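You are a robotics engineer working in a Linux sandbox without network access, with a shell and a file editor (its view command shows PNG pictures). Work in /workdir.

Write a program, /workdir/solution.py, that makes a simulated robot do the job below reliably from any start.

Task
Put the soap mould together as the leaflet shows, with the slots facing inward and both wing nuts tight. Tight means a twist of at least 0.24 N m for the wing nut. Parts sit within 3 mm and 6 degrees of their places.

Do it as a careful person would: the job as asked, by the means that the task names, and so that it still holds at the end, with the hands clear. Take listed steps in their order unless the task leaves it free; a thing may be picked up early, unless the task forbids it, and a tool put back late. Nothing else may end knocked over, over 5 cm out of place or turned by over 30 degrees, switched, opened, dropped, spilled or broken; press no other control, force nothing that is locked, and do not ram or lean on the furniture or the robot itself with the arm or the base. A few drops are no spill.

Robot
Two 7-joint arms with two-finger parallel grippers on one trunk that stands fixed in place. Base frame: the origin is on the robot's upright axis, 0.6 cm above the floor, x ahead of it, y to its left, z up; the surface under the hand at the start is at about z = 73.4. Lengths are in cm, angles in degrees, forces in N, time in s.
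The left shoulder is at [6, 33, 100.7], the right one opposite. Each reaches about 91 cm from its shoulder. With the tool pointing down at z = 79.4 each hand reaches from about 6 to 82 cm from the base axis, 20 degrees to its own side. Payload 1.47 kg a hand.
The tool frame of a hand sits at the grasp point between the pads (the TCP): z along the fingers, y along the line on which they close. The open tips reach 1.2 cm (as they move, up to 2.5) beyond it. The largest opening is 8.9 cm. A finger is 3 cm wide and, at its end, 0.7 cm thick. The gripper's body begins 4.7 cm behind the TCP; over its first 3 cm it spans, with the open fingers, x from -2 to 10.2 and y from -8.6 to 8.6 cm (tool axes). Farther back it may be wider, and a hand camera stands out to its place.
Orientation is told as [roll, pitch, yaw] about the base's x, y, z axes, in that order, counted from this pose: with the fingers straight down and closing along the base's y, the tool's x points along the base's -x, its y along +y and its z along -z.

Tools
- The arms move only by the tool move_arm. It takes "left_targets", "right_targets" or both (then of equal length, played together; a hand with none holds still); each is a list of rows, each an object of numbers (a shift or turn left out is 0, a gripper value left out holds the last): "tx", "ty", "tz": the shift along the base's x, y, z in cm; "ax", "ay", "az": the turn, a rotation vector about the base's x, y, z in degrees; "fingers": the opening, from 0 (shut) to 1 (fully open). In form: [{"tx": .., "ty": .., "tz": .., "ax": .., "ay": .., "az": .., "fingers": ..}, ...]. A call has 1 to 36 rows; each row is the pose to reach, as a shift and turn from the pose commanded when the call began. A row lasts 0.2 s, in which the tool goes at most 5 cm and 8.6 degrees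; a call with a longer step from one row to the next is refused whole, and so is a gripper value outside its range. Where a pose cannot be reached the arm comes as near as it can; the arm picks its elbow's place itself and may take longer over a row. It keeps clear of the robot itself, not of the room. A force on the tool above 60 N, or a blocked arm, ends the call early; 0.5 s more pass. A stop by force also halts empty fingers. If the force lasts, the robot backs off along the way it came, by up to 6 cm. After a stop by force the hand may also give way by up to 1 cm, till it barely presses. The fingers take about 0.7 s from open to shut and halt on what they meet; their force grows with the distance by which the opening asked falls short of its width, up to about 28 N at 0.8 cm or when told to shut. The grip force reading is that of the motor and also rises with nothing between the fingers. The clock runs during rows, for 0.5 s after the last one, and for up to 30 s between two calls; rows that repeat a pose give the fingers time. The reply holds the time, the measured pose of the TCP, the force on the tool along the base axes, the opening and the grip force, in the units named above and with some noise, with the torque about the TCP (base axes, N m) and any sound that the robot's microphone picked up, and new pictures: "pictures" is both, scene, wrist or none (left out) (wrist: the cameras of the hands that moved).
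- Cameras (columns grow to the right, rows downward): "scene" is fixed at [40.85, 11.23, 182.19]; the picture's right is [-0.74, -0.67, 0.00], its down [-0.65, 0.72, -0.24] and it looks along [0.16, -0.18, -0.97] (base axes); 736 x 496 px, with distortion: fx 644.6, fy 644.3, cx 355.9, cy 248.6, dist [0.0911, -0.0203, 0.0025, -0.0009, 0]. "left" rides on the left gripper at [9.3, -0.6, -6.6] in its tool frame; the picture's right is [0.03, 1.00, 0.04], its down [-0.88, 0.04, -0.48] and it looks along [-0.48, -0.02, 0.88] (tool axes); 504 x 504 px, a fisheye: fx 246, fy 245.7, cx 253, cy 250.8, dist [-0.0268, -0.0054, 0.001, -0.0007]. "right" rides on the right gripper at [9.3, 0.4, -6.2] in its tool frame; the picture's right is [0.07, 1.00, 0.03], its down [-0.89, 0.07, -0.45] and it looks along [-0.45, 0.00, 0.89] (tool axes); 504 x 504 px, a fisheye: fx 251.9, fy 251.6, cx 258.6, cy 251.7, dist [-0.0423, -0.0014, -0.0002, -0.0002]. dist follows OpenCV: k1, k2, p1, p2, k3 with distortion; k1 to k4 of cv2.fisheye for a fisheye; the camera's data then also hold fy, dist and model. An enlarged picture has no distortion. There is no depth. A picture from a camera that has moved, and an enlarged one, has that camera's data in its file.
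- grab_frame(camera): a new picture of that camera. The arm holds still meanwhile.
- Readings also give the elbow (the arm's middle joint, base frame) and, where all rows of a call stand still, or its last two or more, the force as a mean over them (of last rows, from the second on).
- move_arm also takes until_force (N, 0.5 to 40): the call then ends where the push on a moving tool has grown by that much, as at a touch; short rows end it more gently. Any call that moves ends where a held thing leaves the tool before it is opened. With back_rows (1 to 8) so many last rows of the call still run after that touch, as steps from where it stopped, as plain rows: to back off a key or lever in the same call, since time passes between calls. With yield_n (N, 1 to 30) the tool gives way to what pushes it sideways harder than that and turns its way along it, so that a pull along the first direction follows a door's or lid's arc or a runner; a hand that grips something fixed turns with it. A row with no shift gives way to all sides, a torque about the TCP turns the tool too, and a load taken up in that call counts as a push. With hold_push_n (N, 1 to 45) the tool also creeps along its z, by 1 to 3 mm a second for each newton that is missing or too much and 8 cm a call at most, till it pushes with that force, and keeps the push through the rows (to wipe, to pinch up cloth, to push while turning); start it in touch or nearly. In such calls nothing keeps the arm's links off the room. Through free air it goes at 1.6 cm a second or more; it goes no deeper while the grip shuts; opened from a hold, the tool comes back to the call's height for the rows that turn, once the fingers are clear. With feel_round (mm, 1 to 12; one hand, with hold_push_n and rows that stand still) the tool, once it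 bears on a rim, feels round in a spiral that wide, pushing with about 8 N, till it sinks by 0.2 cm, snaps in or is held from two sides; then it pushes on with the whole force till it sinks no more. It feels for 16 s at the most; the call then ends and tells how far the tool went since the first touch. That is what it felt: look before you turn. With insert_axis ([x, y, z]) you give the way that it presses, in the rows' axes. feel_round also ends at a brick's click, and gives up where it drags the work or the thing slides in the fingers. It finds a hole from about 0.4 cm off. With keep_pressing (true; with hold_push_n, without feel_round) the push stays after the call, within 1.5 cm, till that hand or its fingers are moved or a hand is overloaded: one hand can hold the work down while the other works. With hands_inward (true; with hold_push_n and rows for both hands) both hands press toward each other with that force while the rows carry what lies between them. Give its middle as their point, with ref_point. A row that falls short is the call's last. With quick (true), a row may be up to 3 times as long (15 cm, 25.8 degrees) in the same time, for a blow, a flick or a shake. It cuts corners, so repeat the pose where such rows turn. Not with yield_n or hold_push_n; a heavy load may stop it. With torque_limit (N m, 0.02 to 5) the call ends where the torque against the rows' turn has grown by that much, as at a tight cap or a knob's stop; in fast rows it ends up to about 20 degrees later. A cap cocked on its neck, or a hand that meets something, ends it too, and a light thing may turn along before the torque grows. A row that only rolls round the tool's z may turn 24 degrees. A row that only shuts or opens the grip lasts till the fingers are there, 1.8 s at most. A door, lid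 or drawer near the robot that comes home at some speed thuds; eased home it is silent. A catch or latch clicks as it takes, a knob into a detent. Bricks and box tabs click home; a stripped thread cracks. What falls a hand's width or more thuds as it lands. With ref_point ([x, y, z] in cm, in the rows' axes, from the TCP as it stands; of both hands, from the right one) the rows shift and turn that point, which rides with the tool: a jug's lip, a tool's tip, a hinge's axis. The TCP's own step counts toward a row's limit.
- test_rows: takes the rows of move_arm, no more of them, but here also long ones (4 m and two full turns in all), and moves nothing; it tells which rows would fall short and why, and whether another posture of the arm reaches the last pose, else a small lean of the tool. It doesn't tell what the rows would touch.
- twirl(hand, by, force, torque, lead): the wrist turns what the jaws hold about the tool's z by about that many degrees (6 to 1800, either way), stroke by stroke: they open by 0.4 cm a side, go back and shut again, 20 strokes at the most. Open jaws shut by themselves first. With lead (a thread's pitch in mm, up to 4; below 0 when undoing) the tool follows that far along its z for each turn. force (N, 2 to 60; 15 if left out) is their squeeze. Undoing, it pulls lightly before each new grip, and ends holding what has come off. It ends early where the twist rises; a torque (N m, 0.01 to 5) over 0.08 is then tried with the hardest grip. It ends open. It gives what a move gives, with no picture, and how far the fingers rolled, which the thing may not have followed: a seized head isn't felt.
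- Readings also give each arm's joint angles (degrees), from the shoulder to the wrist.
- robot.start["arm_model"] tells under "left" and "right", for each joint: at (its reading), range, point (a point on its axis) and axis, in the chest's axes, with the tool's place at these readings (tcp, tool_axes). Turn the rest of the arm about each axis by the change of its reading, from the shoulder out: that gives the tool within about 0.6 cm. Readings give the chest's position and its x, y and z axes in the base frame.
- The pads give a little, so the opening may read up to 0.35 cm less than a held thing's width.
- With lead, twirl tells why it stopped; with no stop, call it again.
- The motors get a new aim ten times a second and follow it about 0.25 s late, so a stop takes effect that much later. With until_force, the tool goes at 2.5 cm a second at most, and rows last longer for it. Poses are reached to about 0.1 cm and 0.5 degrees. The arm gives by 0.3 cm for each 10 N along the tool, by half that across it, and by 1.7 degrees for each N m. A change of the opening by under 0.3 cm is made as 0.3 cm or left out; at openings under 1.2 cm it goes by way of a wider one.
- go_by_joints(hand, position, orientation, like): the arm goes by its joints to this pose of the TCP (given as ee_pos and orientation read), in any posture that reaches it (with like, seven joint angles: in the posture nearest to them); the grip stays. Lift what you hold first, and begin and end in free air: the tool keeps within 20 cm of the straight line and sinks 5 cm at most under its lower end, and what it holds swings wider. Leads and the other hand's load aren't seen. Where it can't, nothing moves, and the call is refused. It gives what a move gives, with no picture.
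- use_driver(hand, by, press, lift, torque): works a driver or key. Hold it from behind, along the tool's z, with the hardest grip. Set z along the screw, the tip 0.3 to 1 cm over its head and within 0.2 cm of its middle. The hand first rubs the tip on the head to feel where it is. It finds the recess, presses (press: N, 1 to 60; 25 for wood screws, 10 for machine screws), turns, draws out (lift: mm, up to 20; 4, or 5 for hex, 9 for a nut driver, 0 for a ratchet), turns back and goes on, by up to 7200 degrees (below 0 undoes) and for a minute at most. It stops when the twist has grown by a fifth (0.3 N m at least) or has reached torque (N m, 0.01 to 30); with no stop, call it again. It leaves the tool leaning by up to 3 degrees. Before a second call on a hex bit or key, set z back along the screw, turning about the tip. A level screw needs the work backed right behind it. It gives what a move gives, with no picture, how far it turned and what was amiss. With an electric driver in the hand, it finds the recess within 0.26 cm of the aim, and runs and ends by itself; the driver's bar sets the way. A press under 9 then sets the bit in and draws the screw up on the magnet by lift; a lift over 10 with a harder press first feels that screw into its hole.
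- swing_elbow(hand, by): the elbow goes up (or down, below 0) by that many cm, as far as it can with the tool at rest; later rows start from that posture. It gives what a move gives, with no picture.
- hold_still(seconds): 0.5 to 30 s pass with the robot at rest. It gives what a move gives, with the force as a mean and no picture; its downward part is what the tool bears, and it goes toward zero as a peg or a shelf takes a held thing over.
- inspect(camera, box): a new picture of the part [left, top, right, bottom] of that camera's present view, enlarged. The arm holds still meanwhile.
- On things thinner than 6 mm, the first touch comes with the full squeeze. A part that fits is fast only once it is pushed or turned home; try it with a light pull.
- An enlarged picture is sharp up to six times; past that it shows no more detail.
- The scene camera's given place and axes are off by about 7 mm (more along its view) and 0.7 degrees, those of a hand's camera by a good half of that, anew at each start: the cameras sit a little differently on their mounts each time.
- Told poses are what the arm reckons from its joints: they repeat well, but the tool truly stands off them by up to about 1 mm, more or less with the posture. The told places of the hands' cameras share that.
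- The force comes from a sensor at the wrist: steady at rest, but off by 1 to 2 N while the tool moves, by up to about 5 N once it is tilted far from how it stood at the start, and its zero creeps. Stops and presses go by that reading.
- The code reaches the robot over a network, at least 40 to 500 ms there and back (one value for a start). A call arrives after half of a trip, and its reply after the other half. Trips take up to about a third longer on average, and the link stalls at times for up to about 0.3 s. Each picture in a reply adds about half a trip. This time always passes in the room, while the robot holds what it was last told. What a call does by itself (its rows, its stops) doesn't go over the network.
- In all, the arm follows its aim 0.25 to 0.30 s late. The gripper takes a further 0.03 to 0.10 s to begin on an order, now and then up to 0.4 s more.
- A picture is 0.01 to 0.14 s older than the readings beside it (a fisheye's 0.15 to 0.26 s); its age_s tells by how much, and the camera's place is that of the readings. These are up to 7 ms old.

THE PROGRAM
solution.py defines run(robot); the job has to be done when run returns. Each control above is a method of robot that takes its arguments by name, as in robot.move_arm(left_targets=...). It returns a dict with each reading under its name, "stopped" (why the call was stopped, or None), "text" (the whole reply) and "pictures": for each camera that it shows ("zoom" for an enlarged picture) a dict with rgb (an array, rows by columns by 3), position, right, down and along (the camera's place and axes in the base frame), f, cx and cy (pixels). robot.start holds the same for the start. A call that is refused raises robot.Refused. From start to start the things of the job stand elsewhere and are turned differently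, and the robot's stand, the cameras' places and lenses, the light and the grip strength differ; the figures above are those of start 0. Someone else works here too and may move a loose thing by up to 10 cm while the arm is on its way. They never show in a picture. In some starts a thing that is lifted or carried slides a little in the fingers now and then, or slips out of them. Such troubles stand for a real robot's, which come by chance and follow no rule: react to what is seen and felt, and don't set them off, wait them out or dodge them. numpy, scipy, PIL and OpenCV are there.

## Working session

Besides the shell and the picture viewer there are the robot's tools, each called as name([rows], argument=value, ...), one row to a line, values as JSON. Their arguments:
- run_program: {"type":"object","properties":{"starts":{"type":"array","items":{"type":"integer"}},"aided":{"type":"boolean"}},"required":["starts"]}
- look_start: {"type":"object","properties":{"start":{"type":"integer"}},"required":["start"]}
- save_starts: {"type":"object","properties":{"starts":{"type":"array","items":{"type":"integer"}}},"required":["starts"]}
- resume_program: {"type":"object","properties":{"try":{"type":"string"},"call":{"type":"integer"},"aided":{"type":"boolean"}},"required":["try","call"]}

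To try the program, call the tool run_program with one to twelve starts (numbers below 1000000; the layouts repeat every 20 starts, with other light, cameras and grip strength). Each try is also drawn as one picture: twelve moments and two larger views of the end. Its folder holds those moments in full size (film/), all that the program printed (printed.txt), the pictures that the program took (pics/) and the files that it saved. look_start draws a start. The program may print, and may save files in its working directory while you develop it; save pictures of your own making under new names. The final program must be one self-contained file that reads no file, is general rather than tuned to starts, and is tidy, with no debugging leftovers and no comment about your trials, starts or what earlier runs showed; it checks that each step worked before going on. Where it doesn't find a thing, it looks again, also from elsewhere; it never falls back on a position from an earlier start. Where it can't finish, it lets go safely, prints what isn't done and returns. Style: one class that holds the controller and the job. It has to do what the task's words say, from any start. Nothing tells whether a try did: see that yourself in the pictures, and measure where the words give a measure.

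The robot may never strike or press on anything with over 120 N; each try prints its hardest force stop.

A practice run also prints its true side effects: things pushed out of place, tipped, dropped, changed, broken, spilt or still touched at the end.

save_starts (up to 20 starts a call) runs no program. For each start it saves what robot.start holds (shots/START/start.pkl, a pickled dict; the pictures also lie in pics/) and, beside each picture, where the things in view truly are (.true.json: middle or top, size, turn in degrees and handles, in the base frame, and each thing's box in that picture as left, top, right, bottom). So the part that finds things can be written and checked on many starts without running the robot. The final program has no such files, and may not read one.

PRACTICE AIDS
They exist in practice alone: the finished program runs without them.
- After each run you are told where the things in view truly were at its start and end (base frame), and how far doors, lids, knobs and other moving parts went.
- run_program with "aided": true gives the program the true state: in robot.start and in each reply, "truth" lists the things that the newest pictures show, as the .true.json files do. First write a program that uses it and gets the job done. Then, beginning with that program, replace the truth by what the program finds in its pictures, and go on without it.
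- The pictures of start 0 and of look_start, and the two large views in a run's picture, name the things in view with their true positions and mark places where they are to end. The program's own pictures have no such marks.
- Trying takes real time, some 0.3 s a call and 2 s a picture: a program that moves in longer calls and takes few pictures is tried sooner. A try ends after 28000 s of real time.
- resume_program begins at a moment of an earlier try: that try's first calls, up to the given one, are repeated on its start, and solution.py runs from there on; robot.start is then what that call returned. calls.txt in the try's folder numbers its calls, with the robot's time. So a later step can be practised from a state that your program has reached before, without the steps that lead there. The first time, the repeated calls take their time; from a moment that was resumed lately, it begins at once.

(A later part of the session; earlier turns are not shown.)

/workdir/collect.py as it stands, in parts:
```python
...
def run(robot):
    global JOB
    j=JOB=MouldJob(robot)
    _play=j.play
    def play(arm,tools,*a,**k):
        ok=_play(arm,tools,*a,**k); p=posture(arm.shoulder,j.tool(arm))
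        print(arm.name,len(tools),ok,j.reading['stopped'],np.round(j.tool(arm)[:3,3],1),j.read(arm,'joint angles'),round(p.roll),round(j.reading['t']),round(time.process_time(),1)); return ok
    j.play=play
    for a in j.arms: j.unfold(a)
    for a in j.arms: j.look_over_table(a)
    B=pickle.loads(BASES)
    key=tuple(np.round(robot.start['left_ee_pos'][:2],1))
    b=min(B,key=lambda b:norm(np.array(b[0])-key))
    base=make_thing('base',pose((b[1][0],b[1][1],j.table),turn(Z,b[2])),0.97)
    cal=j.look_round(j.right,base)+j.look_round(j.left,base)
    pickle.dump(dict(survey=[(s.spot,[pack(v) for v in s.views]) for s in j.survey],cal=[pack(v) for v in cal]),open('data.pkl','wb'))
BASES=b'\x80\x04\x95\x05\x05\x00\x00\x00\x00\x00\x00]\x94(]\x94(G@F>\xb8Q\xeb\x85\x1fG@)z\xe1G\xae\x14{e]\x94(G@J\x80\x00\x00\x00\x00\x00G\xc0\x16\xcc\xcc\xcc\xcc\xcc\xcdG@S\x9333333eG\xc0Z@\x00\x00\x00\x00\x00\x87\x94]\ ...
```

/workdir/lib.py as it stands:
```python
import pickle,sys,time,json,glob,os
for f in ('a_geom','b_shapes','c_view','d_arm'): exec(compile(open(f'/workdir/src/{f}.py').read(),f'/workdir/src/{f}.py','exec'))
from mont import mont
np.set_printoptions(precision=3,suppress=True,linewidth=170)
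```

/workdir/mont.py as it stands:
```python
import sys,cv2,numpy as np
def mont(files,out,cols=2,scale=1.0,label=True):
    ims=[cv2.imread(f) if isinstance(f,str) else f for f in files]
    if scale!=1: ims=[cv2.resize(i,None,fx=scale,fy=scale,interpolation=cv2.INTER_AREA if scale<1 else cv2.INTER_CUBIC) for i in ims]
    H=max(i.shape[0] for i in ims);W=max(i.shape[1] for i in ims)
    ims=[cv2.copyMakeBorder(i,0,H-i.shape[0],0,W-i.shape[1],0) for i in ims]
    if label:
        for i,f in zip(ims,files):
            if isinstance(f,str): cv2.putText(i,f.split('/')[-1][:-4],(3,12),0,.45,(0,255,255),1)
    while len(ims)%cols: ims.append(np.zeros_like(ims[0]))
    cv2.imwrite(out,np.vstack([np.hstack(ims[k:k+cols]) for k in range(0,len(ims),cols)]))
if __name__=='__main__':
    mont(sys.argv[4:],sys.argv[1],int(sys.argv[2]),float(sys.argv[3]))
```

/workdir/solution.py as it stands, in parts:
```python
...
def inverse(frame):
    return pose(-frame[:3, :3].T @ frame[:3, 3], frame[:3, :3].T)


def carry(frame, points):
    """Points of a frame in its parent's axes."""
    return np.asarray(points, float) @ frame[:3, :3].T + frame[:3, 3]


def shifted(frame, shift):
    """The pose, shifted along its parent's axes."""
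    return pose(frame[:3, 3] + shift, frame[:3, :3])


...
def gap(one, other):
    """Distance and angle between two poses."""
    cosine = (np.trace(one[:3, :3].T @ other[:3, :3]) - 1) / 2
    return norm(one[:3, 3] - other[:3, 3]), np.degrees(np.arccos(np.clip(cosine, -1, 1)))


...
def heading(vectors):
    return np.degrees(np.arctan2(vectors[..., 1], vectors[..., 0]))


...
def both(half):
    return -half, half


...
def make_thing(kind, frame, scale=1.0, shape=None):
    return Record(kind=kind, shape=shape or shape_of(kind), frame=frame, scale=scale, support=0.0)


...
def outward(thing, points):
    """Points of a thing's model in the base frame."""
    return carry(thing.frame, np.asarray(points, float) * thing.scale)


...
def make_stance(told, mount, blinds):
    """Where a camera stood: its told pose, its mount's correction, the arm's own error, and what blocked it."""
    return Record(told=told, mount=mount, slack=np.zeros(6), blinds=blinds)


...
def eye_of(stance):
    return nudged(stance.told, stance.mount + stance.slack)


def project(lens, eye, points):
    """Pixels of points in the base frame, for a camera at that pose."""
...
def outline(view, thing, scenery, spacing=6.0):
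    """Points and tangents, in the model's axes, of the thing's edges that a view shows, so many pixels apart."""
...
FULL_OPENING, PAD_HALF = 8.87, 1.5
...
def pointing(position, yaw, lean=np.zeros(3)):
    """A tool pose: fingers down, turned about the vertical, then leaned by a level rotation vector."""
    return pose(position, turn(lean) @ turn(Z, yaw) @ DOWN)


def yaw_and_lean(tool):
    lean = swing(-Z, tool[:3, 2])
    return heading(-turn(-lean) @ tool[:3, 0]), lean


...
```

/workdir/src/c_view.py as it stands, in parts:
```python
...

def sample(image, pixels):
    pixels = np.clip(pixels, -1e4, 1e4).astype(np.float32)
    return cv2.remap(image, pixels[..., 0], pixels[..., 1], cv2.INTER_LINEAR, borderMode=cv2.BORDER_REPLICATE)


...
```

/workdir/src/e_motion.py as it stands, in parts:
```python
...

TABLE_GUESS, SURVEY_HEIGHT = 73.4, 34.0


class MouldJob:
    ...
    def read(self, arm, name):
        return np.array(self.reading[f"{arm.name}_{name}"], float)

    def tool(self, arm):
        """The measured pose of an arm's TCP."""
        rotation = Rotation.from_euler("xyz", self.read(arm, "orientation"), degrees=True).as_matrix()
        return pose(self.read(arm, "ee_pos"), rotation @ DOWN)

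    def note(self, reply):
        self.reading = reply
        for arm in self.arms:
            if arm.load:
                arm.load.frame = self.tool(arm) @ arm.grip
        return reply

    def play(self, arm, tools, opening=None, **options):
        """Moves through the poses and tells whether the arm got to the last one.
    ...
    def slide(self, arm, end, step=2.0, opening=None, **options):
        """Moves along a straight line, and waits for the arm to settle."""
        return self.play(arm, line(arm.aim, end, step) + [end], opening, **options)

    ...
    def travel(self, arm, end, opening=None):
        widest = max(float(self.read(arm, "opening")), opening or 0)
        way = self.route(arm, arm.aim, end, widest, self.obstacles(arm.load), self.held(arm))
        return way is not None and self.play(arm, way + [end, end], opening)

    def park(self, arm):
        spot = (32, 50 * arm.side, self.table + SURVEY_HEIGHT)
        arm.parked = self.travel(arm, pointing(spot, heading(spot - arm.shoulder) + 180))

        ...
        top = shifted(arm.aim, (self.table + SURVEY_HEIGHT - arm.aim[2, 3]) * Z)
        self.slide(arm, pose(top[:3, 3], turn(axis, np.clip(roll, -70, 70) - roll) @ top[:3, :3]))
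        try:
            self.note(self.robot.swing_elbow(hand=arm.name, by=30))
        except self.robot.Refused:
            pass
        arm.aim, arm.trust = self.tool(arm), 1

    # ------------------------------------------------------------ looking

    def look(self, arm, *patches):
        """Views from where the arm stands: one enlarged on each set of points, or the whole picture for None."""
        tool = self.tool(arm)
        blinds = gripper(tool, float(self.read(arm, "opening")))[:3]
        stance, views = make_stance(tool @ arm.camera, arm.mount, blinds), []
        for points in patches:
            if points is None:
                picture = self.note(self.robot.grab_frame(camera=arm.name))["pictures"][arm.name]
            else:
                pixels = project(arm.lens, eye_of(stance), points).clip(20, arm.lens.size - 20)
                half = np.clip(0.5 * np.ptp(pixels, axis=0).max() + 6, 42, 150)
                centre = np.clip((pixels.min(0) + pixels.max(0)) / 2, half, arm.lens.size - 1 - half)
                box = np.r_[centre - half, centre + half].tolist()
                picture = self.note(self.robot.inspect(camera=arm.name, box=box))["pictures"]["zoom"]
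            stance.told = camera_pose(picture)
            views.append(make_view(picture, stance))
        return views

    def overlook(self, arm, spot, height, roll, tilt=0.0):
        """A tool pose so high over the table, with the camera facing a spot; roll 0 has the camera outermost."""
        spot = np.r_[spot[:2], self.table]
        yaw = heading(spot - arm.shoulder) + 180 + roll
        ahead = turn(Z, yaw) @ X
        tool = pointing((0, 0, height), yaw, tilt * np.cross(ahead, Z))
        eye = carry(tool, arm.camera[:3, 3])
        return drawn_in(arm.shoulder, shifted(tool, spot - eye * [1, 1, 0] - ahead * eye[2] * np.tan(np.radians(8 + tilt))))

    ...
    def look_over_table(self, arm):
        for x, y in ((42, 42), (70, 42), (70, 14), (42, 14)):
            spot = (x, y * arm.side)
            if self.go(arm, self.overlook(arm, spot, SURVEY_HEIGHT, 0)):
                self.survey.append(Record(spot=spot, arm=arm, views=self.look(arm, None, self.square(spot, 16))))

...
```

run_program(starts=[0,9])

```text
start 0: the program crashed; ended at 21 s after 8 calls; force stops 0; side effects: none; picture: runs/008_start0/film.png
truly, at the start (base frame, cm): mould base middle [53.0, -5.7, 78.3], turned -105.0 degrees; slotted board middle [66.4, -1.3, 77.2], turned -102.0 degrees; end board middle [60.7, 32.2, 76.5], turned 88.0 degrees; wooden yoke middle [60.8, -30.0, 74.6], turned 154.0 degrees; slotted board middle [71.9, -2.5, 77.2], turned -102.0 degrees; end board middle [60.0, 16.3, 76.5], turned 88.0 degrees; wooden yoke middle [71.9, -24.3, 74.6], turned -180.0 degrees; white divider middle [60.5, 28.2, 77.4], turned 88.0 degrees; white divider middle [60.3, 24.2, 77.4], turned 88.0 degrees; white divider middle [60.2, 20.3, 77.4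], turned 88.0 degrees; wing nut middle [70.5, -41.4, 74.2], turned 58.0 degrees; wing nut middle [55.5, -27.7, 74.2], turned -12.0 degrees; divider rack middle [60.3, 24.2, 74.6], turned -92.0 degrees; board rack middle [69.1, -1.9, 74.6], turned -102.0 degrees
truly, at the end (base frame, cm): mould base middle [53.0, -5.7, 78.3], turned -105.0 degrees; slotted board middle [66.4, -1.3, 77.2], turned -102.0 degrees; end board middle [60.7, 32.2, 76.5], turned 88.0 degrees; wooden yoke middle [60.8, -30.0, 74.6], turned 154.0 degrees; slotted board middle [71.9, -2.5, 77.2], turned -102.0 degrees; end board middle [60.0, 16.3, 76.5], turned 88.0 degrees; wooden yoke middle [71.9, -24.3, 74.6], turned -180.0 degrees; white divider middle [60.5, 28.2, 77.4], turned 88.0 degrees; white divider middle [60.3, 24.2, 77.4], turned 88.0 degrees; white divider middle [60.2, 20.3, 77.4], turned 88.0 degrees; wing nut middle [70.5, -41.4, 74.2], turned 58.0 degrees; wing nut middle [55.5, -27.7, 74.2], turned -12.0 degrees; divider rack middle [60.3, 24.2, 74.6], turned -92.0 degrees
left 13 True None [ 44.5  12.7 107.4] [ 40.8  -8.9 -11.8 108.8  -2.   79.8 -70.7] -72 3 0.3
right 10 True None [ 37.8 -26.6 107.4] [ 66.9 -41.8 -37.7 125.8 -24.1  89.4 -80.5] 106 7 0.3
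right 31 True None [ 32.  -50.  107.4] [-28.6 -32.8  -3.4 129.1  -1.6  83.7   1.9] 0 15 0.3
left 25 True None [ 38.6  40.6 107.4] [  9.5 -29.8 -17.3 125.7  -8.2  82.9   9.4] 1 21 0.4
Traceback (most recent call last):
  File "solution.py", line 798, in run
    for a in j.arms: j.look_over_table(a)
                     ~~~~~~~~~~~~~~~~~^^^
  File "solution.py", line 769, in look_over_table
    if self.go(arm, self.overlook(arm, spot, SURVEY_HEIGHT, 0)):
       ~~~~~~~^^^^^^^^^^^^^^^^^^^^^^^^^^^^^^^^^^^^^^^^^^^^^^^^^
  File "solution.py", line 711, in go
    return self.travel(arm, end, opening)
           ~~~~~~~~~~~^^^^^^^^^^^^^^^^^^^
  File "solution.py", line 714, in travel
    widest = max(float(self.read(arm, "opening")), opening or 0)
                       ~~~~~~~~~^^^^^^^^^^^^^^^^
  File "solution.py", line 623, in read
    return np.array(self.reading[f"{arm.name}_{name}"], float)
                    ~~~~~~~~~~~~^^^^^^^^^^^^^^^^^^^^^^
KeyError: 'left_opening'

start 9: the program crashed; ended at 22 s after 8 calls; force stops 0; side effects: none; picture: runs/008_start9/film.png
truly, at the start (base frame, cm): mould base middle [41.1, 7.5, 78.7], turned -84.0 degrees; slotted board middle [54.2, -0.1, 77.5], turned -87.0 degrees; end board middle [56.9, 40.4, 76.9], turned 89.0 degrees; wooden yoke middle [35.9, -16.0, 75.0], turned -68.0 degrees; slotted board middle [59.7, 1.1, 77.5], turned -88.0 degrees; end board middle [56.6, 24.5, 76.9], turned 89.0 degrees; wooden yoke middle [58.8, -33.1, 75.0], turned 168.0 degrees; white divider middle [56.8, 36.4, 77.8], turned 89.0 degrees; white divider middle [56.8, 32.4, 77.8], turned 89.0 degrees; white divider middle [56.7, 28.4, 77.8], turned 89.0 degrees; wing nut middle [46.6, -25.4, 74.6], turned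 62.0 degrees; wing nut middle [52.9, -23.8, 74.6], turned -4.0 degrees; board rack middle [57.0, 0.0, 75.0], turned -87.0 degrees; leaflet middle [80.4, -9.7, 87.2], turned -99.0 degrees; divider rack middle [56.8, 32.4, 75.0], turned -91.0 degrees; unwrapped soap middle [90.9, -46.1, 76.2], turned -128.0 degrees
truly, at the end (base frame, cm): mould base middle [41.1, 7.5, 78.7], turned -84.0 degrees; slotted board middle [54.2, -0.1, 77.5], turned -87.0 degrees; end board middle [56.9, 40.4, 76.9], turned 89.0 degrees; wooden yoke middle [35.9, -16.0, 75.0], turned -68.0 degrees; slotted board middle [59.7, 1.1, 77.5], turned -88.0 degrees; end board middle [56.6, 24.5, 76.9], turned 89.0 degrees; wooden yoke middle [58.8, -33.1, 75.0], turned 168.0 degrees; white divider middle [56.8, 36.4, 77.8], turned 89.0 degrees; white divider middle [56.8, 32.4, 77.8], turned 89.0 degrees; white divider middle [56.7, 28.4, 77.8], turned 89.0 degrees; wing nut middle [46.6, -25.4, 74.6], turned 62.0 degrees; wing nut middle [52.9, -23.8, 74.6], turned -4.0 degrees; divider rack middle [56.8, 32.4, 75.0], turned -91.0 degrees
left 13 True None [ 44.3  13.2 107.4] [ 46.3  -9.8 -17.2 109.4  -3.   79.9 -71.3] -74 3 0.4
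right 12 True None [ 59.1 -30.6 107.4] [123.2 -32.4 -97.3  84.5 -32.3  90.8 -79.4] 101 8 0.4
right 29 True None [ 32.  -50.  107.4] [  99.7   41.3 -148.1  128.2   20.6   88.4  -22.7] 0 16 0.4
left 25 True None [ 38.2  41.6 107.4] [ 14.6 -31.2 -22.2 125.7 -11.2  83.6  10.5] -1 21 0.4
Traceback (most recent call last):
  File "solution.py", line 798, in run
    for a in j.arms: j.look_over_table(a)
                     ~~~~~~~~~~~~~~~~~^^^
  File "solution.py", line 769, in look_over_table
    if self.go(arm, self.overlook(arm, spot, SURVEY_HEIGHT, 0)):
       ~~~~~~~^^^^^^^^^^^^^^^^^^^^^^^^^^^^^^^^^^^^^^^^^^^^^^^^^
  File "solution.py", line 711, in go
    return self.travel(arm, end, opening)
           ~~~~~~~~~~~^^^^^^^^^^^^^^^^^^^
  File "solution.py", line 714, in travel
    widest = max(float(self.read(arm, "opening")), opening or 0)
                       ~~~~~~~~~^^^^^^^^^^^^^^^^
  File "solution.py", line 623, in read
    return np.array(self.reading[f"{arm.name}_{name}"], float)
                    ~~~~~~~~~~~~^^^^^^^^^^^^^^^^^^^^^^
KeyError: 'left_opening'
```

```bash
cd /workdir && python3 - <<'EOF'
p='src/e_motion.py'; s=open(p).read()
a=s.index('    def park(self, arm):'); b=s.index('    # ------------------------------------------------------------ looking')
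s=s[:a]+'''    def parking(self, arm):
        spot = (32, 50 * arm.side, self.table + SURVEY_HEIGHT)
        return pointing(spot, heading(spot - arm.shoulder) + 180)

    def park(self, arm):
        arm.parked = self.travel(arm, self.parking(arm))

    def unfold(self, arm):
        """Parks the arm with its elbow straight up, the posture that all planning counts on."""
        end = self.parking(arm)
        self.slide(arm, shifted(arm.aim, (end[2, 3] + 2 - arm.aim[2, 3]) * Z), opening=FULL_OPENING)
        for _ in range(2):
            try:
                self.note(self.robot.go_by_joints(hand=arm.name, position=end[:3, 3].tolist(), like=PARKED_JOINTS,
                                                  orientation=[0, 0, float(yaw_and_lean(end)[0])]))
                arm.aim, arm.trust, arm.parked = self.tool(arm), 1, True
                return
            except self.robot.Refused:
                self.park(arm)

'''+s[b:]
s=s.replace("TABLE_GUESS, SURVEY_HEIGHT = 73.4, 34.0\n","TABLE_GUESS, SURVEY_HEIGHT = 73.4, 34.0\nPARKED_JOINTS = [-33, -33, 0, 129, 0, 84, 0]\n")
s=s.replace("        self.reading = reply\n","        self.reading = {**self.reading, **reply}\n")
open(p,'w').write(s)
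EOF
sed -i 's/for a in j.arms: j.unfold(a)/for a in j.arms: j.unfold(a); print(j.read(a,"joint angles"),j.reading["t"],j.reading["text"][:200])/' collect.py
cat src/[a-e]_*.py collect.py > solution.py; python3 -c "import solution"
```

```text
(no output)
```

run_program(starts=[9])

```text
start 9: the program ran to its end; ended at 109 s after 56 calls; force stops 0; side effects: none; picture: runs/009_start9/film.png
truly, at the start (base frame, cm): mould base middle [41.1, 7.5, 78.7], turned -84.0 degrees; slotted board middle [54.2, -0.1, 77.5], turned -87.0 degrees; end board middle [56.9, 40.4, 76.9], turned 89.0 degrees; wooden yoke middle [35.9, -16.0, 75.0], turned -68.0 degrees; slotted board middle [59.7, 1.1, 77.5], turned -88.0 degrees; end board middle [56.6, 24.5, 76.9], turned 89.0 degrees; wooden yoke middle [58.8, -33.1, 75.0], turned 168.0 degrees; white divider middle [56.8, 36.4, 77.8], turned 89.0 degrees; white divider middle [56.8, 32.4, 77.8], turned 89.0 degrees; white divider middle [56.7, 28.4, 77.8], turned 89.0 degrees; wing nut middle [46.6, -25.4, 74.6], turned 62.0 degrees; wing nut middle [52.9, -23.8, 74.6], turned -4.0 degrees; board rack middle [57.0, 0.0, 75.0], turned -87.0 degrees; leaflet middle [80.4, -9.7, 87.2], turned -99.0 degrees; divider rack middle [56.8, 32.4, 75.0], turned -91.0 degrees; unwrapped soap middle [90.9, -46.1, 76.2], turned -128.0 degrees
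truly, at the end (base frame, cm): mould base middle [41.1, 7.5, 78.7], turned -84.0 degrees; slotted board middle [54.2, -0.1, 77.5], turned -87.0 degrees; end board middle [56.9, 40.4, 76.9], turned 89.0 degrees; wooden yoke middle [35.9, -16.0, 75.0], turned -68.0 degrees; slotted board middle [59.7, 1.1, 77.5], turned -88.0 degrees; end board middle [56.6, 24.5, 76.9], turned 89.0 degrees; wooden yoke middle [58.8, -33.1, 75.0], turned 168.0 degrees; white divider middle [56.8, 36.4, 77.8], turned 89.0 degrees; white divider middle [56.8, 32.4, 77.8], turned 89.0 degrees; white divider middle [56.7, 28.4, 77.8], turned 89.0 degrees; wing nut middle [46.6, -25.4, 74.6], turned 62.0 degrees; wing nut middle [52.9, -23.8, 74.6], turned -4.0 degrees; board rack middle [57.0, 0.0, 75.0], turned -87.0 degrees; leaflet middle [80.4, -9.7, 87.2], turned -99.0 degrees
left 4 True None [ 44.3  13.2 109.4] [  54.1  -10.   -24.   105.8   -4.1   83.4 -149.2] -153 2 0.3
[-3.350e+01 -3.280e+01  2.000e-01  1.291e+02  1.000e-01  8.360e+01
 -2.000e-01] 5.3 t: 5.3
left_ee_pos: [31.99, 50.04, 107.43]
left_orientation: [0.0, 0.1, -146.9]
left_force: [0.2, -0.2, 0.1]
left_torque: [0.03, 0.01, 0.0]
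left_opening: 8.89
left_grip_force: 0.1
left_joint angles: [
right 5 True None [ 59.1 -30.5 109.4] [ 124.9  -42.9  -86.3   79.1  -43.7  100.4 -149.8] 177 7 0.3
[-33.3 -32.8   0.  129.2   0.   83.6   0. ] 11.2 t: 11.2
left_ee_pos: [32.0, 50.0, 107.41]
left_orientation: [-0.1, 0.1, -147.0]
left_force: [-0.2, 0.2, -0.1]
left_torque: [-0.03, -0.04, -0.01]
left_opening: 8.89
left_grip_force: 0.0
left_joint angl
left 10 True None [ 38.2  41.6 107.3] [-24.4 -28.4   7.2 125.8   3.5  82.6  -4.5] -1 14 0.4
left 14 True None [ 66.2  42.  107.4] [-15.7  30.7  12.1  58.   -6.4  91.9   2.7] 0 18 0.4
left 14 True None [ 66.6  15.6 107.4] [  7.6  39.2  18.5  45.  -11.7  97.1   4.3] 0 23 0.5
left 14 True None [ 38.9  16.2 107.4] [ -1.  -23.5  22.5 120.4   8.9  81.5  -9.1] -1 27 0.5
left 17 True None [ 32.   50.  107.4] [-27.6 -32.8  -4.2 129.1  -2.1  83.6   2.4] 0 32 0.6
right 10 True None [ 38.9 -40.9 107.4] [-23.8 -27.5   7.8 125.    3.9  82.5  -3.4] 0 35 0.6
right 14 True None [ 66.8 -41.2 107.4] [-15.   32.1  12.6  56.   -6.5  92.5   3.8] -1 39 0.6
right 14 True None [ 66.7 -14.6 107.4] [  9.   41.2  18.4  41.6 -12.1  98.4   4.8] 0 43 0.7
right 14 True None [ 39.  -15.2 107.4] [ -0.6 -22.4  23.4 119.5   8.8  81.4  -8.2] 0 48 0.7
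right 25 True None [ 41.9   5.9 101.3] [  0.8   7.4  44.8 104.9   5.7  63.9 118.7] -114 54 0.8
right 21 True None [ 32.2   6.4 101.4] [ 4.200e+00 -9.600e+00  5.240e+01  1.174e+02  1.000e-01  6.190e+01
  4.770e+01] -55 60 0.8
right 21 True None [ 40.5  10.7 101.4] [ 22.7  36.6  52.8  69.8 -34.3 100.3 -23.3] 38 65 0.9
right 21 True None [ 49.1   7.1 101.4] [   1.3   48.3   72.6   67.1  -38.4   96.4 -115.5] 139 71 0.9
right 42 True None [ 32.  -50.  107.4] [-147.6   50.4  139.3  126.7  -30.2   95.1   33.8] 0 82 1.0
left 38 True None [ 40.1   6.6 101.4] [  31.7  -13.6   10.1  125.2   -9.1   62.8 -115.6] -113 91 1.1
left 21 True None [ 39.3  16.8 101.4] [ 17.3 -25.7   3.3 135.4  10.9  64.9 -59.9] -58 97 1.1
left 21 True None [ 43.7   8.4 101.4] [ 13.4   4.3  15.5 103.1   8.1  84.4  36.1] 35 102 1.2
left 21 True None [ 41.1  -1.  101.4] [ 27.9   7.5  19.9  99.6  -7.5  79.5 143.5] 142 108 1.3
```

```bash
cd /workdir && python3 - <<'EOF'
p='src/e_motion.py'; s=open(p).read()
s=s.replace('''        return way is not None and self.play(arm, way + [end, end], opening)
''','''        if way is None:
            return False
        arrived = self.play(arm, way + [end], opening)
        self.raise_elbow(arm)
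        return arrived

    def raise_elbow(self, arm):
        if abs(self.read(arm, "joint angles")[2]) > 12:
            try:
                self.note(self.robot.swing_elbow(hand=arm.name, by=30))
            except self.robot.Refused:
                pass
''')
s=s.replace('''        arm.parked = self.travel(arm, self.parking(arm))
''','''        arm.parked = self.travel(arm, self.parking(arm))
''')
open(p,'w').write(s)
p='collect.py'; s=open(p).read()
s=s.replace("    j.play=play\n","""    j.play=play
    _re=j.raise_elbow
    def re(arm):
        t=j.reading['t']; _re(arm)
        if j.reading['t']!=t: print('   swung',j.read(arm,'joint angles'),round(j.reading['t']-t,1),np.round(gap(arm.aim,j.tool(arm)),2),j.reading['text'].split('\\n')[-1][:100])
    j.raise_elbow=re
    np.set_printoptions(precision=1,suppress=True,linewidth=200)
""").replace('; print(j.read(a,"joint angles"),j.reading["t"],j.reading["text"][:200])','')
open(p,'w').write(s)
EOF
cat src/[a-e]_*.py collect.py > solution.py; python3 -c "import solution"
cat >> lib.py <<'EOF'
def unpack(L,mounts):
    st={};out=[]
    for d in L:
        if d['sid'] not in st: st[d['sid']]=make_stance(d['told'],mounts[d['hand']],[make_thing(k,f) for k,f in d['blinds']])
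        bgr=cv2.imdecode(d['png'],1); v=Record(lens=Record(**d['lens']),stance=st[d['sid']],bgr=bgr,hand=d['hand'])
        v.tones=np.log(cv2.GaussianBlur(bgr[...,::-1].astype(np.float32),(0,0),0.7)+25); out.append(v)
    return out
def overlay(view,things,z=1,sp=5,scenery=None):
    im=cv2.resize(view.bgr.copy(),None,fx=z,fy=z,interpolation=cv2.INTER_CUBIC)
    for b in things:
        p,_=outline(view,b,scenery or things,sp)
        for u in project(view.lens,eye_of(view.stance),outward(b,p)):
            x,y=np.round((u+.5)*z-.5).astype(int); im[y,x]=(0,255,0)
    return im
EOF
python3 - <<'EOF'
exec(open('/workdir/lib.py').read())
D=pickle.load(open('/workdir/runs/009_start9/data.pkl','rb'));M=dict(left=np.zeros(6),right=np.zeros(6))
V=[v for s,L in D['survey'] for v in unpack(L,M)]
mont([v.bgr for v in V],'/workdir/v/a.png',4,0.7)
EOF
```

```text
(no output)
```

View /workdir/v/a.png

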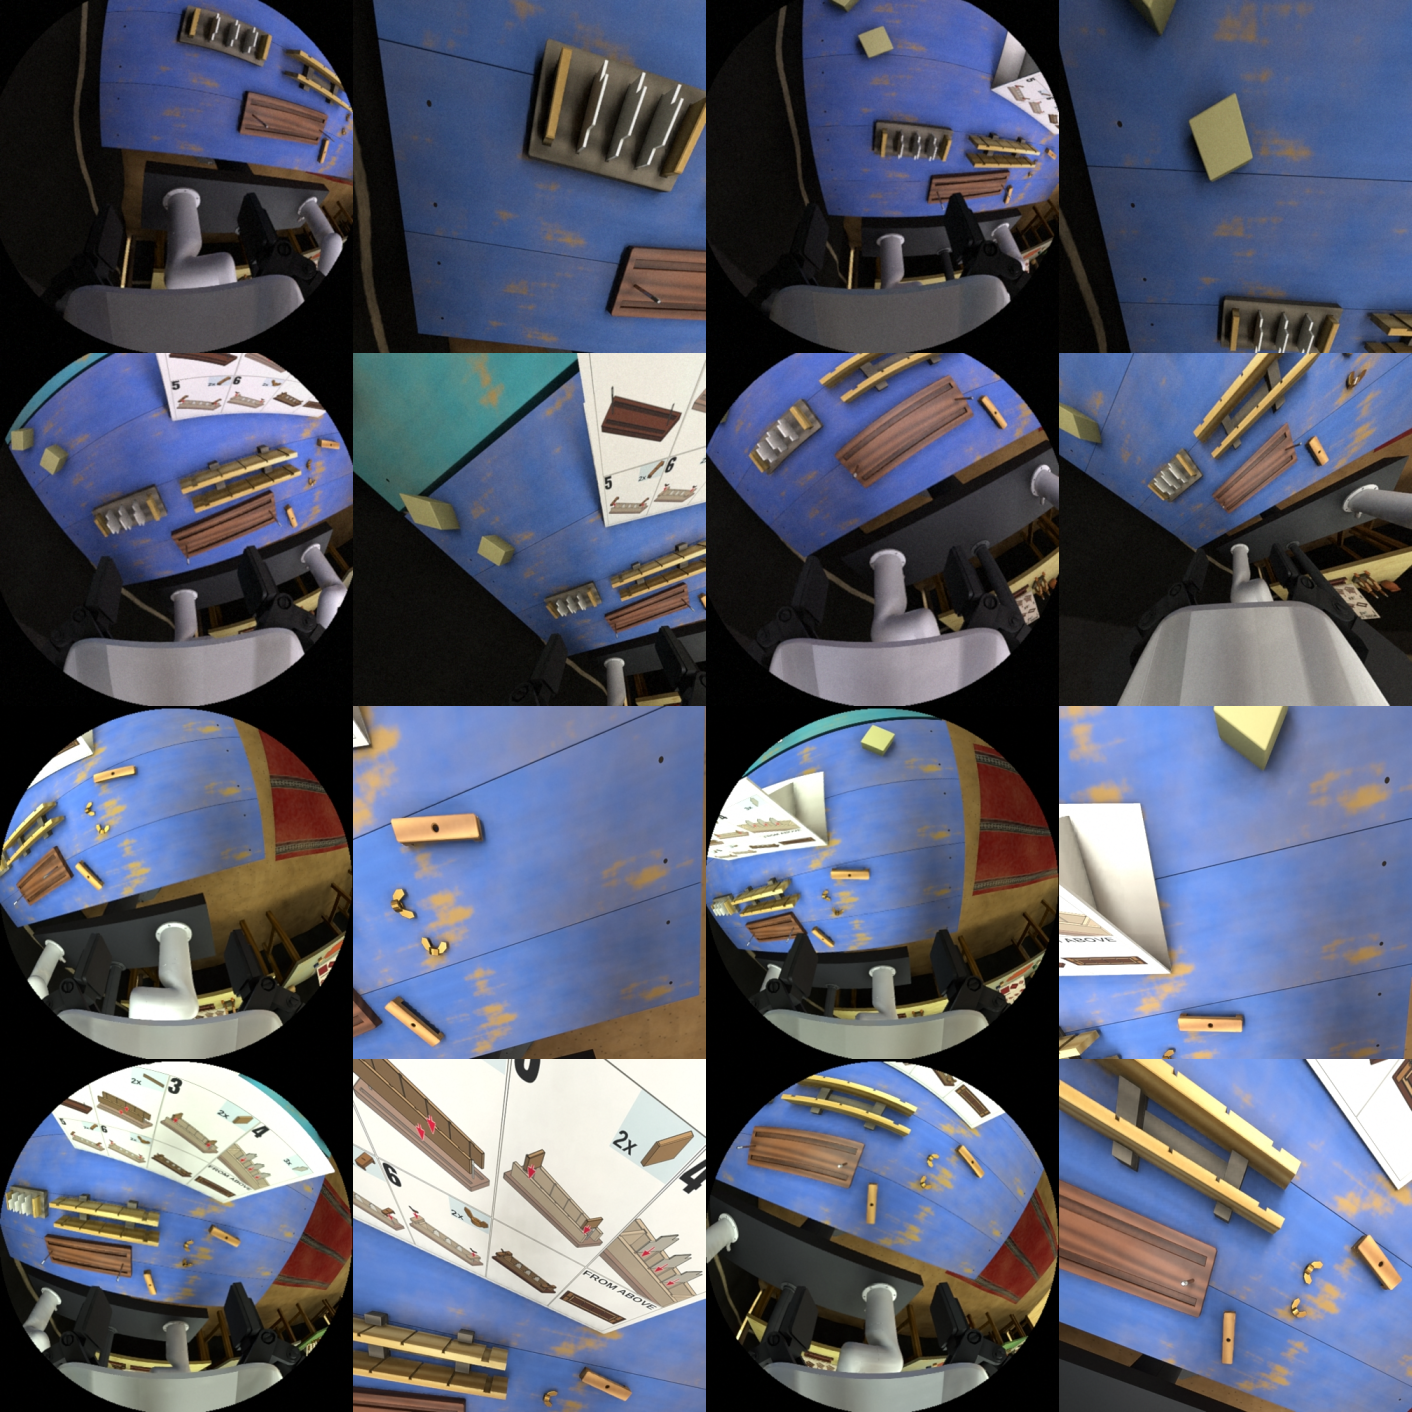

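```bash
cd /workdir && python3 - <<'EOF'
exec(open('/workdir/lib.py').read())
S=pickle.load(open('runs/004_start0/shots.pkl','rb'));st=pickle.load(open('shots/0/start.pkl','rb'))
for s in S[:30:3]:
    if s['box'] is None: continue
    c=st['pictures'][s['hand']];K=np.array([[c['f'],0,c['cx']],[0,c['fy'],c['cy']],[0,0,1]]);b=s['box']
    P=np.array([[b[0],b[1]],[b[2],b[1]],[b[0],b[3]],[b[2],b[3]],[(b[0]+b[2])/2,(b[1]+b[3])/2]])
    u=cv2.fisheye.undistortPoints(P[None].astype(float),K,c['dist'])[0]
    print(np.round(b),'corners',u[:4].min(0),u[:4].max(0),'mid',u[4],'zoom',(0-np.array([s['cx'],s['cy']]))/s['f'],(504-np.array([s['cx'],s['cy']]))/s['f'])
EOF
```

```text
[106.  59. 412. 365.] corners [-1.024 -1.294] [1.025 0.582] mid [ 0.    -0.161] zoom [-1.023 -1.38 ] [1.026 0.669]
[135. 227. 232. 324.] corners [-0.563 -0.107] [-0.107  0.331] mid [-0.311  0.1  ] zoom [-0.563 -0.116] [-0.107  0.34 ]
[106.  58. 411. 364.] corners [-1.025 -1.298] [1.02  0.576] mid [-0.001 -0.163] zoom [-1.025 -1.383] [1.021 0.663]
[316. 170. 421. 275.] corners [ 0.231 -0.408] [0.811 0.112] mid [ 0.471 -0.125] zoom [ 0.232 -0.438] [0.811 0.142]
[106.  59. 412. 365.] corners [-1.025 -1.297] [1.03  0.587] mid [ 0.001 -0.159] zoom [-1.024 -1.382] [1.031 0.673]
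[106. 157. 204. 256.] corners [-0.76  -0.472] [-0.219  0.018] mid [-0.445 -0.196] zoom [-0.759 -0.498] [-0.218  0.043]
[249. 181. 333. 265.] corners [-0.041 -0.298] [0.313 0.057] mid [ 0.128 -0.113] zoom [-0.041 -0.298] [0.314 0.057]
[229. 200. 313. 284.] corners [-0.121 -0.214] [0.223 0.13 ] mid [ 0.049 -0.04 ] zoom [-0.121 -0.214] [0.223 0.13 ]
[  0.  34. 323. 363.] corners [-12.839 -10.818] [0.387 0.997] mid [-0.416 -0.229] zoom [-2.143 -2.143] [2.146 2.146]
[ 22.   0. 370. 295.] corners [-81.849 -87.151] [0.945 0.282] mid [-0.272 -0.454] zoom [-2.143 -2.143] [2.146 2.146]
```

```bash
cd /workdir && python3 - <<'EOF'
p='src/e_motion.py'; s=open(p).read()
a=s.index("                pixels = project(arm.lens, eye_of(stance), points).clip"); b=s.index("                picture = self.note(self.robot.inspect")
s=s[:a]+"                box = box_round(arm.lens, eye_of(stance), points)\n"+s[b:]
s=s.replace("np.tan(np.radians(8 + tilt))))","np.tan(np.radians(max(0, 10 + tilt)))))")
s=s.replace("self.overlook(arm, spot, SURVEY_HEIGHT, 0)","self.overlook(arm, spot, SURVEY_HEIGHT - 2, 0, -20)")
s=s.replace("((42, 42), (70, 42), (70, 14), (42, 14))","((42, 42), (72, 42), (72, 14), (42, 14))").replace("self.square(spot, 16)","self.square(spot, 18)")
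s=s.replace("""        arrived = self.play(arm, way + [end], opening)
        self.raise_elbow(arm)
        return arrived
""","""        arrived = self.play(arm, way + [end, end], opening)
        self.raise_elbow(arm)
        return arrived
""")
open(p,'w').write(s)
p='src/c_view.py'; s=open(p).read()
s=s.replace("def sample(image, pixels):",'''def box_round(lens, eye, points):
    """The box of a fisheye picture whose undistorted enlargement just holds the points."""
    local = carry(inverse(eye), points)
    flat = (local[:, :2] / np.maximum(local[:, 2:], 1e-3)).clip(-1.1, 1.1)
    centre, half = (flat.min(0) + flat.max(0)) / 2, max(0.53 * np.ptp(flat, axis=0).max(), 0.17)
    square = np.array([(*(centre + offset), 1) for offset in product(both(half), repeat=2)])
    pixels = project(lens, np.eye(4), square).clip(0, lens.size - 1)
    return [float(edge) for edge in (max(pixels[:2, 0]), max(pixels[::2, 1]), min(pixels[2:, 0]), min(pixels[1::2, 1]))]


def sample(image, pixels):''')
open(p,'w').write(s)
EOF
cat src/[a-e]_*.py collect.py > solution.py; python3 -c "import solution"
```

```text
(no output)
```

run_program(starts=[9,13])

```text
start 9: the program ran to its end; ended at 122 s after 66 calls; force stops 0; side effects: none; picture: runs/010_start9/film.png
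truly, at the start (base frame, cm): mould base middle [41.1, 7.5, 78.7], turned -84.0 degrees; slotted board middle [54.2, -0.1, 77.5], turned -87.0 degrees; end board middle [56.9, 40.4, 76.9], turned 89.0 degrees; wooden yoke middle [35.9, -16.0, 75.0], turned -68.0 degrees; slotted board middle [59.7, 1.1, 77.5], turned -88.0 degrees; end board middle [56.6, 24.5, 76.9], turned 89.0 degrees; wooden yoke middle [58.8, -33.1, 75.0], turned 168.0 degrees; white divider middle [56.8, 36.4, 77.8], turned 89.0 degrees; white divider middle [56.8, 32.4, 77.8], turned 89.0 degrees; white divider middle [56.7, 28.4, 77.8], turned 89.0 degrees; wing nut middle [46.6, -25.4, 74.6], turned 62.0 degrees; wing nut middle [52.9, -23.8, 74.6], turned -4.0 degrees; board rack middle [57.0, 0.0, 75.0], turned -87.0 degrees; leaflet middle [80.4, -9.7, 87.2], turned -99.0 degrees; divider rack middle [56.8, 32.4, 75.0], turned -91.0 degrees; unwrapped soap middle [90.9, -46.1, 76.2], turned -128.0 degrees
truly, at the end (base frame, cm): mould base middle [41.1, 7.5, 78.7], turned -84.0 degrees; slotted board middle [54.2, -0.1, 77.5], turned -87.0 degrees; end board middle [56.9, 40.4, 76.9], turned 89.0 degrees; wooden yoke middle [35.9, -16.0, 75.0], turned -68.0 degrees; slotted board middle [59.7, 1.1, 77.5], turned -88.0 degrees; end board middle [56.6, 24.5, 76.9], turned 89.0 degrees; wooden yoke middle [58.8, -33.1, 75.0], turned 168.0 degrees; white divider middle [56.8, 36.4, 77.8], turned 89.0 degrees; white divider middle [56.8, 32.4, 77.8], turned 89.0 degrees; white divider middle [56.7, 28.4, 77.8], turned 89.0 degrees; wing nut middle [46.6, -25.4, 74.6], turned 62.0 degrees; wing nut middle [52.9, -23.8, 74.6], turned -4.0 degrees; board rack middle [57.0, 0.0, 75.0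], turned -87.0 degrees; leaflet middle [80.4, -9.7, 87.2], turned -99.0 degrees; divider rack middle [56.8, 32.4, 75.0], turned -91.0 degrees
0, 0.0, 0.0], [0.0, 1.0, 0.0], [0.0, 0.0, 1.0]]
left 15 True None [ 36.3  17.6 105.4] [  0.9 -46.9  18.9 144.9  20.   61.8 -18.1] -1 30 0.5
   swung [ 10.  -45.2  12.5 145.4  13.1  59.9 -12.2] 1.2 [0.  0.2] chest axes: [[1.0, 0.0, 0.0], [0.0, 1.0, 0.0], [0.0, 0.0, 1.0]]
left 17 True None [ 32.   50.  107.4] [-20.  -33.3  -9.6 129.1  -5.2  83.8   5.8] 0 36 0.6
right 12 True None [ 36.1 -40.2 105.4] [-22.  -51.6   6.2 149.2   6.7  62.4  -5.5] -1 39 0.6
right 15 True None [ 66.  -40.8 105.4] [-20.4   9.5  14.   98.   -3.   52.8   2.2] 0 44 0.7
   swung [-20.4   9.5  14.   98.   -3.   52.8   2.2] 1.1 [0.  0.1] chest axes: [[1.0, 0.0, 0.0], [0.0, 1.0, 0.0], [0.0, 0.0, 1.0]]
right 14 True None [ 66.1 -15.4 105.4] [-7.8 15.2 28.  92.  -9.7 55.   6.5] -1 49 0.7
   swung [-7.8 15.2 28.  92.  -9.7 55.   6.5] 1.1 [0.1 0.3] chest axes: [[1.0, 0.0, 0.0], [0.0, 1.0, 0.0], [0.0, 0.0, 1.0]]
right 15 True None [ 36.4 -16.6 105.4] [  2.2 -46.2  19.4 144.7  19.9  60.6 -16.5] 0 54 0.8
   swung [  7.3 -45.   15.9 144.9  16.1  59.4 -13.2] 1.2 [0.  0.2] chest axes: [[1.0, 0.0, 0.0], [0.0, 1.0, 0.0], [0.0, 0.0, 1.0]]
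right 25 True None [ 42.2   4.7 101.4] [-10.    6.6  54.4 106.6   5.6  63.6 117.6] -113 62 0.9
   swung [-10.    6.6  54.4 106.6   5.7  63.6 117.6] 1.1 [0.  0.1] chest axes: [[1.0, 0.0, 0.0], [0.0, 1.0, 0.0], [0.0, 0.0, 1.0]]
right 21 True None [ 33.5   6.6 101.4] [ -5.2  -8.7  60.4 115.7   0.6  61.8  46. ] -53 69 1.0
   swung [ -5.2  -8.7  60.4 115.7   0.6  61.8  46. ] 1.1 [0.  0.3] chest axes: [[1.0, 0.0, 0.0], [0.0, 1.0, 0.0], [0.0, 0.0, 1.0]]
right 21 True None [ 40.4  12.  101.4] [ 23.6  41.3  57.6  65.2 -39.3 103.6 -21.3] 37 76 1.0
   swung [ 42.7  31.5  21.5  66.7 -18.9  96.4 -31.7] 1.5 [0.  0.1] chest axes: [[1.0, 0.0, 0.0], [0.0, 1.0, 0.0], [0.0, 0.0, 1.0]]
right 21 True None [ 47.8   7.1 101.4] [  16.2   30.7   37.    72.7  -11.5   87.3 -128. ] 138 83 1.1
   swung [  25.3   28.    23.    72.8   -4.6   86.6 -132.1] 1.2 [0.1 0.1] chest axes: [[1.0, 0.0, 0.0], [0.0, 1.0, 0.0], [0.0, 0.0, 1.0]]
right 41 True None [ 32.  -50.  107.4] [-24.3 -32.8  -6.4 128.9  -3.5  84.    3.6] 0 95 1.2
left 39 True None [ 38.9   6.2 101.4] [  40.4  -14.6    3.6  126.3  -11.    63.2 -112.4] -112 104 1.2
left 21 True None [ 39.6  15.6 101.4] [ 25.1 -24.2  -1.9 134.5   8.   63.8 -55.9] -57 110 1.3
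left 21 True None [ 45.    8.7 101.4] [ 21.1   6.5   6.7 100.3   8.2  85.5  35.1] 35 116 1.4
left 21 True None [ 41.1   0.2 101.4] [ 34.5   5.5  11.7 101.8  -6.5  79.  141.6] 141 121 1.4

start 13: the program ran to its end; ended at 131 s after 66 calls; force stops 0; side effects: none; picture: runs/010_start13/film.png
truly, at the start (base frame, cm): mould base middle [46.6, 9.0, 78.3], turned -100.0 degrees; slotted board middle [63.9, 10.4, 77.2], turned -92.0 degrees; end board middle [67.8, 46.8, 76.5], turned 73.0 degrees; wooden yoke middle [85.0, -8.6, 74.6], turned 55.0 degrees; slotted board middle [69.4, 10.2, 77.2], turned -92.0 degrees; end board middle [63.1, 31.5, 76.5], turned 73.0 degrees; wooden yoke middle [54.6, -31.0, 74.6], turned -76.0 degrees; white divider middle [66.6, 42.9, 77.4], turned 73.0 degrees; white divider middle [65.5, 39.1, 77.4], turned 73.0 degrees; white divider middle [64.3, 35.3, 77.4], turned 73.0 degrees; wing nut middle [51.8, -19.8, 74.2], turned 116.0 degrees; wing nut middle [76.9, -4.9, 74.2], turned -43.0 degrees; board rack middle [66.7, 10.3, 74.6], turned -92.0 degrees; divider rack middle [65.5, 39.1, 74.6], turned -107.0 degrees
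truly, at the end (base frame, cm): mould base middle [46.6, 9.0, 78.3], turned -100.0 degrees; slotted board middle [63.9, 10.4, 77.2], turned -92.0 degrees; end board middle [67.8, 46.8, 76.5], turned 73.0 degrees; wooden yoke middle [85.0, -8.6, 74.6], turned 55.0 degrees; slotted board middle [69.4, 10.2, 77.2], turned -92.0 degrees; end board middle [63.1, 31.5, 76.5], turned 73.0 degrees; wooden yoke middle [54.6, -31.0, 74.6], turned -76.0 degrees; white divider middle [66.6, 42.9, 77.4], turned 73.0 degrees; white divider middle [65.5, 39.1, 77.4], turned 73.0 degrees; white divider middle [64.3, 35.3, 77.4], turned 73.0 degrees; wing nut middle [51.8, -19.8, 74.2], turned 116.0 degrees; wing nut middle [76.9, -4.9, 74.2], turned -43.0 degrees; board rack middle [66.7, 10.3, 74.6], turned -92.0 degrees
.0], [0.0, 1.0, 0.0], [0.0, 0.0, 1.0]]
left 15 True None [ 36.4  17.2 105.4] [  1.8 -46.4  18.9 144.8  19.5  61.1 -17. ] 0 31 0.5
   swung [ 10.6 -44.8  12.6 145.3  12.8  59.5 -11.4] 1.3 [0.  0.2] chest axes: [[1.0, 0.0, 0.0], [0.0, 1.0, 0.0001], [0.0, -0.0001, 1.0]]
left 17 True None [ 32.   50.  107.4] [-19.5 -33.3  -9.8 129.   -5.6  84.    6.1] 0 38 0.6
right 12 True None [ 35.8 -39.9 105.4] [-21.9 -52.6   6.4 149.6   6.8  62.9  -5.4] -1 41 0.6
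right 15 True None [ 65.7 -40.6 105.4] [-20.7   8.7  14.6  99.2  -3.2  52.2   2.5] -1 46 0.7
   swung [-20.7   8.7  14.6  99.2  -3.2  52.2   2.5] 1.3 [0.1 0.2] chest axes: [[1.0, 0.0, 0.0], [0.0, 1.0, 0.0], [0.0, 0.0, 1.0]]
right 14 True None [ 65.6 -15.3 105.4] [-4.8 13.9 24.4 93.3 -7.9 54.3  5.6] -1 52 0.7
   swung [-4.8 13.9 24.4 93.3 -7.9 54.3  5.6] 1.2 [0.1 0.1] chest axes: [[1.0, 0.0, 0.0], [0.0, 1.0, 0.0], [0.0, 0.0, 1.0]]
right 15 True None [ 36.  -16.6 105.4] [  2.2 -47.2  19.9 145.2  19.9  61.  -15.9] -2 58 0.8
   swung [  7.  -46.1  16.5 145.4  16.2  60.  -12.8] 1.2 [0.  0.2] chest axes: [[1.0, 0.0, 0.0], [0.0, 1.0, 0.0], [0.0, 0.0, 1.0]]
right 25 True None [ 47.6   6.5 101.4] [ -0.1  19.1  47.   93.8  -4.3  66.2 124.8] -115 66 0.9
   swung [ 12.   16.1  32.   93.8   1.8  66.1 120.7] 1.4 [0.  0.2] chest axes: [[1.0, 0.0, 0.0], [0.0, 1.0, 0.0], [0.0, 0.0, 1.0]]
right 21 True None [ 38.6   8.7 101.4] [ 15.6   6.4  41.4 105.2 -13.4  64.3  55.8] -52 74 0.9
   swung [ 15.6   6.4  41.4 105.2 -13.4  64.3  55.8] 1.2 [0.  0.1] chest axes: [[1.0, 0.0, 0.0], [0.0, 1.0, 0.0], [0.0, 0.0, 1.0]]
right 21 True None [ 46.   13.1 101.4] [ 38.6  50.6  40.   39.2 -37.5 109.9 -29.8] 39 81 1.0
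   swung [ 38.6  50.6  40.   39.2 -37.5 109.9 -29.8] 1.6 [0.  0.1] chest axes: [[1.0, 0.0, 0.0], [0.0, 1.0, 0.0], [0.0, 0.0, 1.0]]
right 21 True None [ 53.5   8.  101.4] [  15.6   51.1   56.2   47.1  -33.9  100.6 -121.7] 137 89 1.1
   swung [  22.2   45.6   36.2   48.1  -18.8   97.1 -127.3] 1.5 [0.1 0.1] chest axes: [[1.0, 0.0, -0.0001], [0.0, 1.0, 0.0], [0.0001, 0.0, 1.0]]
right 42 True None [ 32.  -50.  107.4] [-42.2 -32.8   6.6 129.    3.5  84.   -4. ] 0 102 1.2
left 39 True None [ 44.3   7.7 101.4] [  35.    -7.9    3.   119.7  -11.3   63.2 -113.1] -113 111 1.2
left 21 True None [ 44.2  16.7 101.4] [ 22.3 -16.8  -2.9 128.2   8.1  62.6 -54.8] -56 118 1.3
left 21 True None [ 50.5  10.3 101.4] [21.8 14.5  1.  89.8  8.8 87.8 35.7] 36 124 1.3
left 21 True None [ 47.5   2.  101.4] [ 40.1  12.8  -1.   92.3  -5.1  80.8 139.6] 140 130 1.4
```

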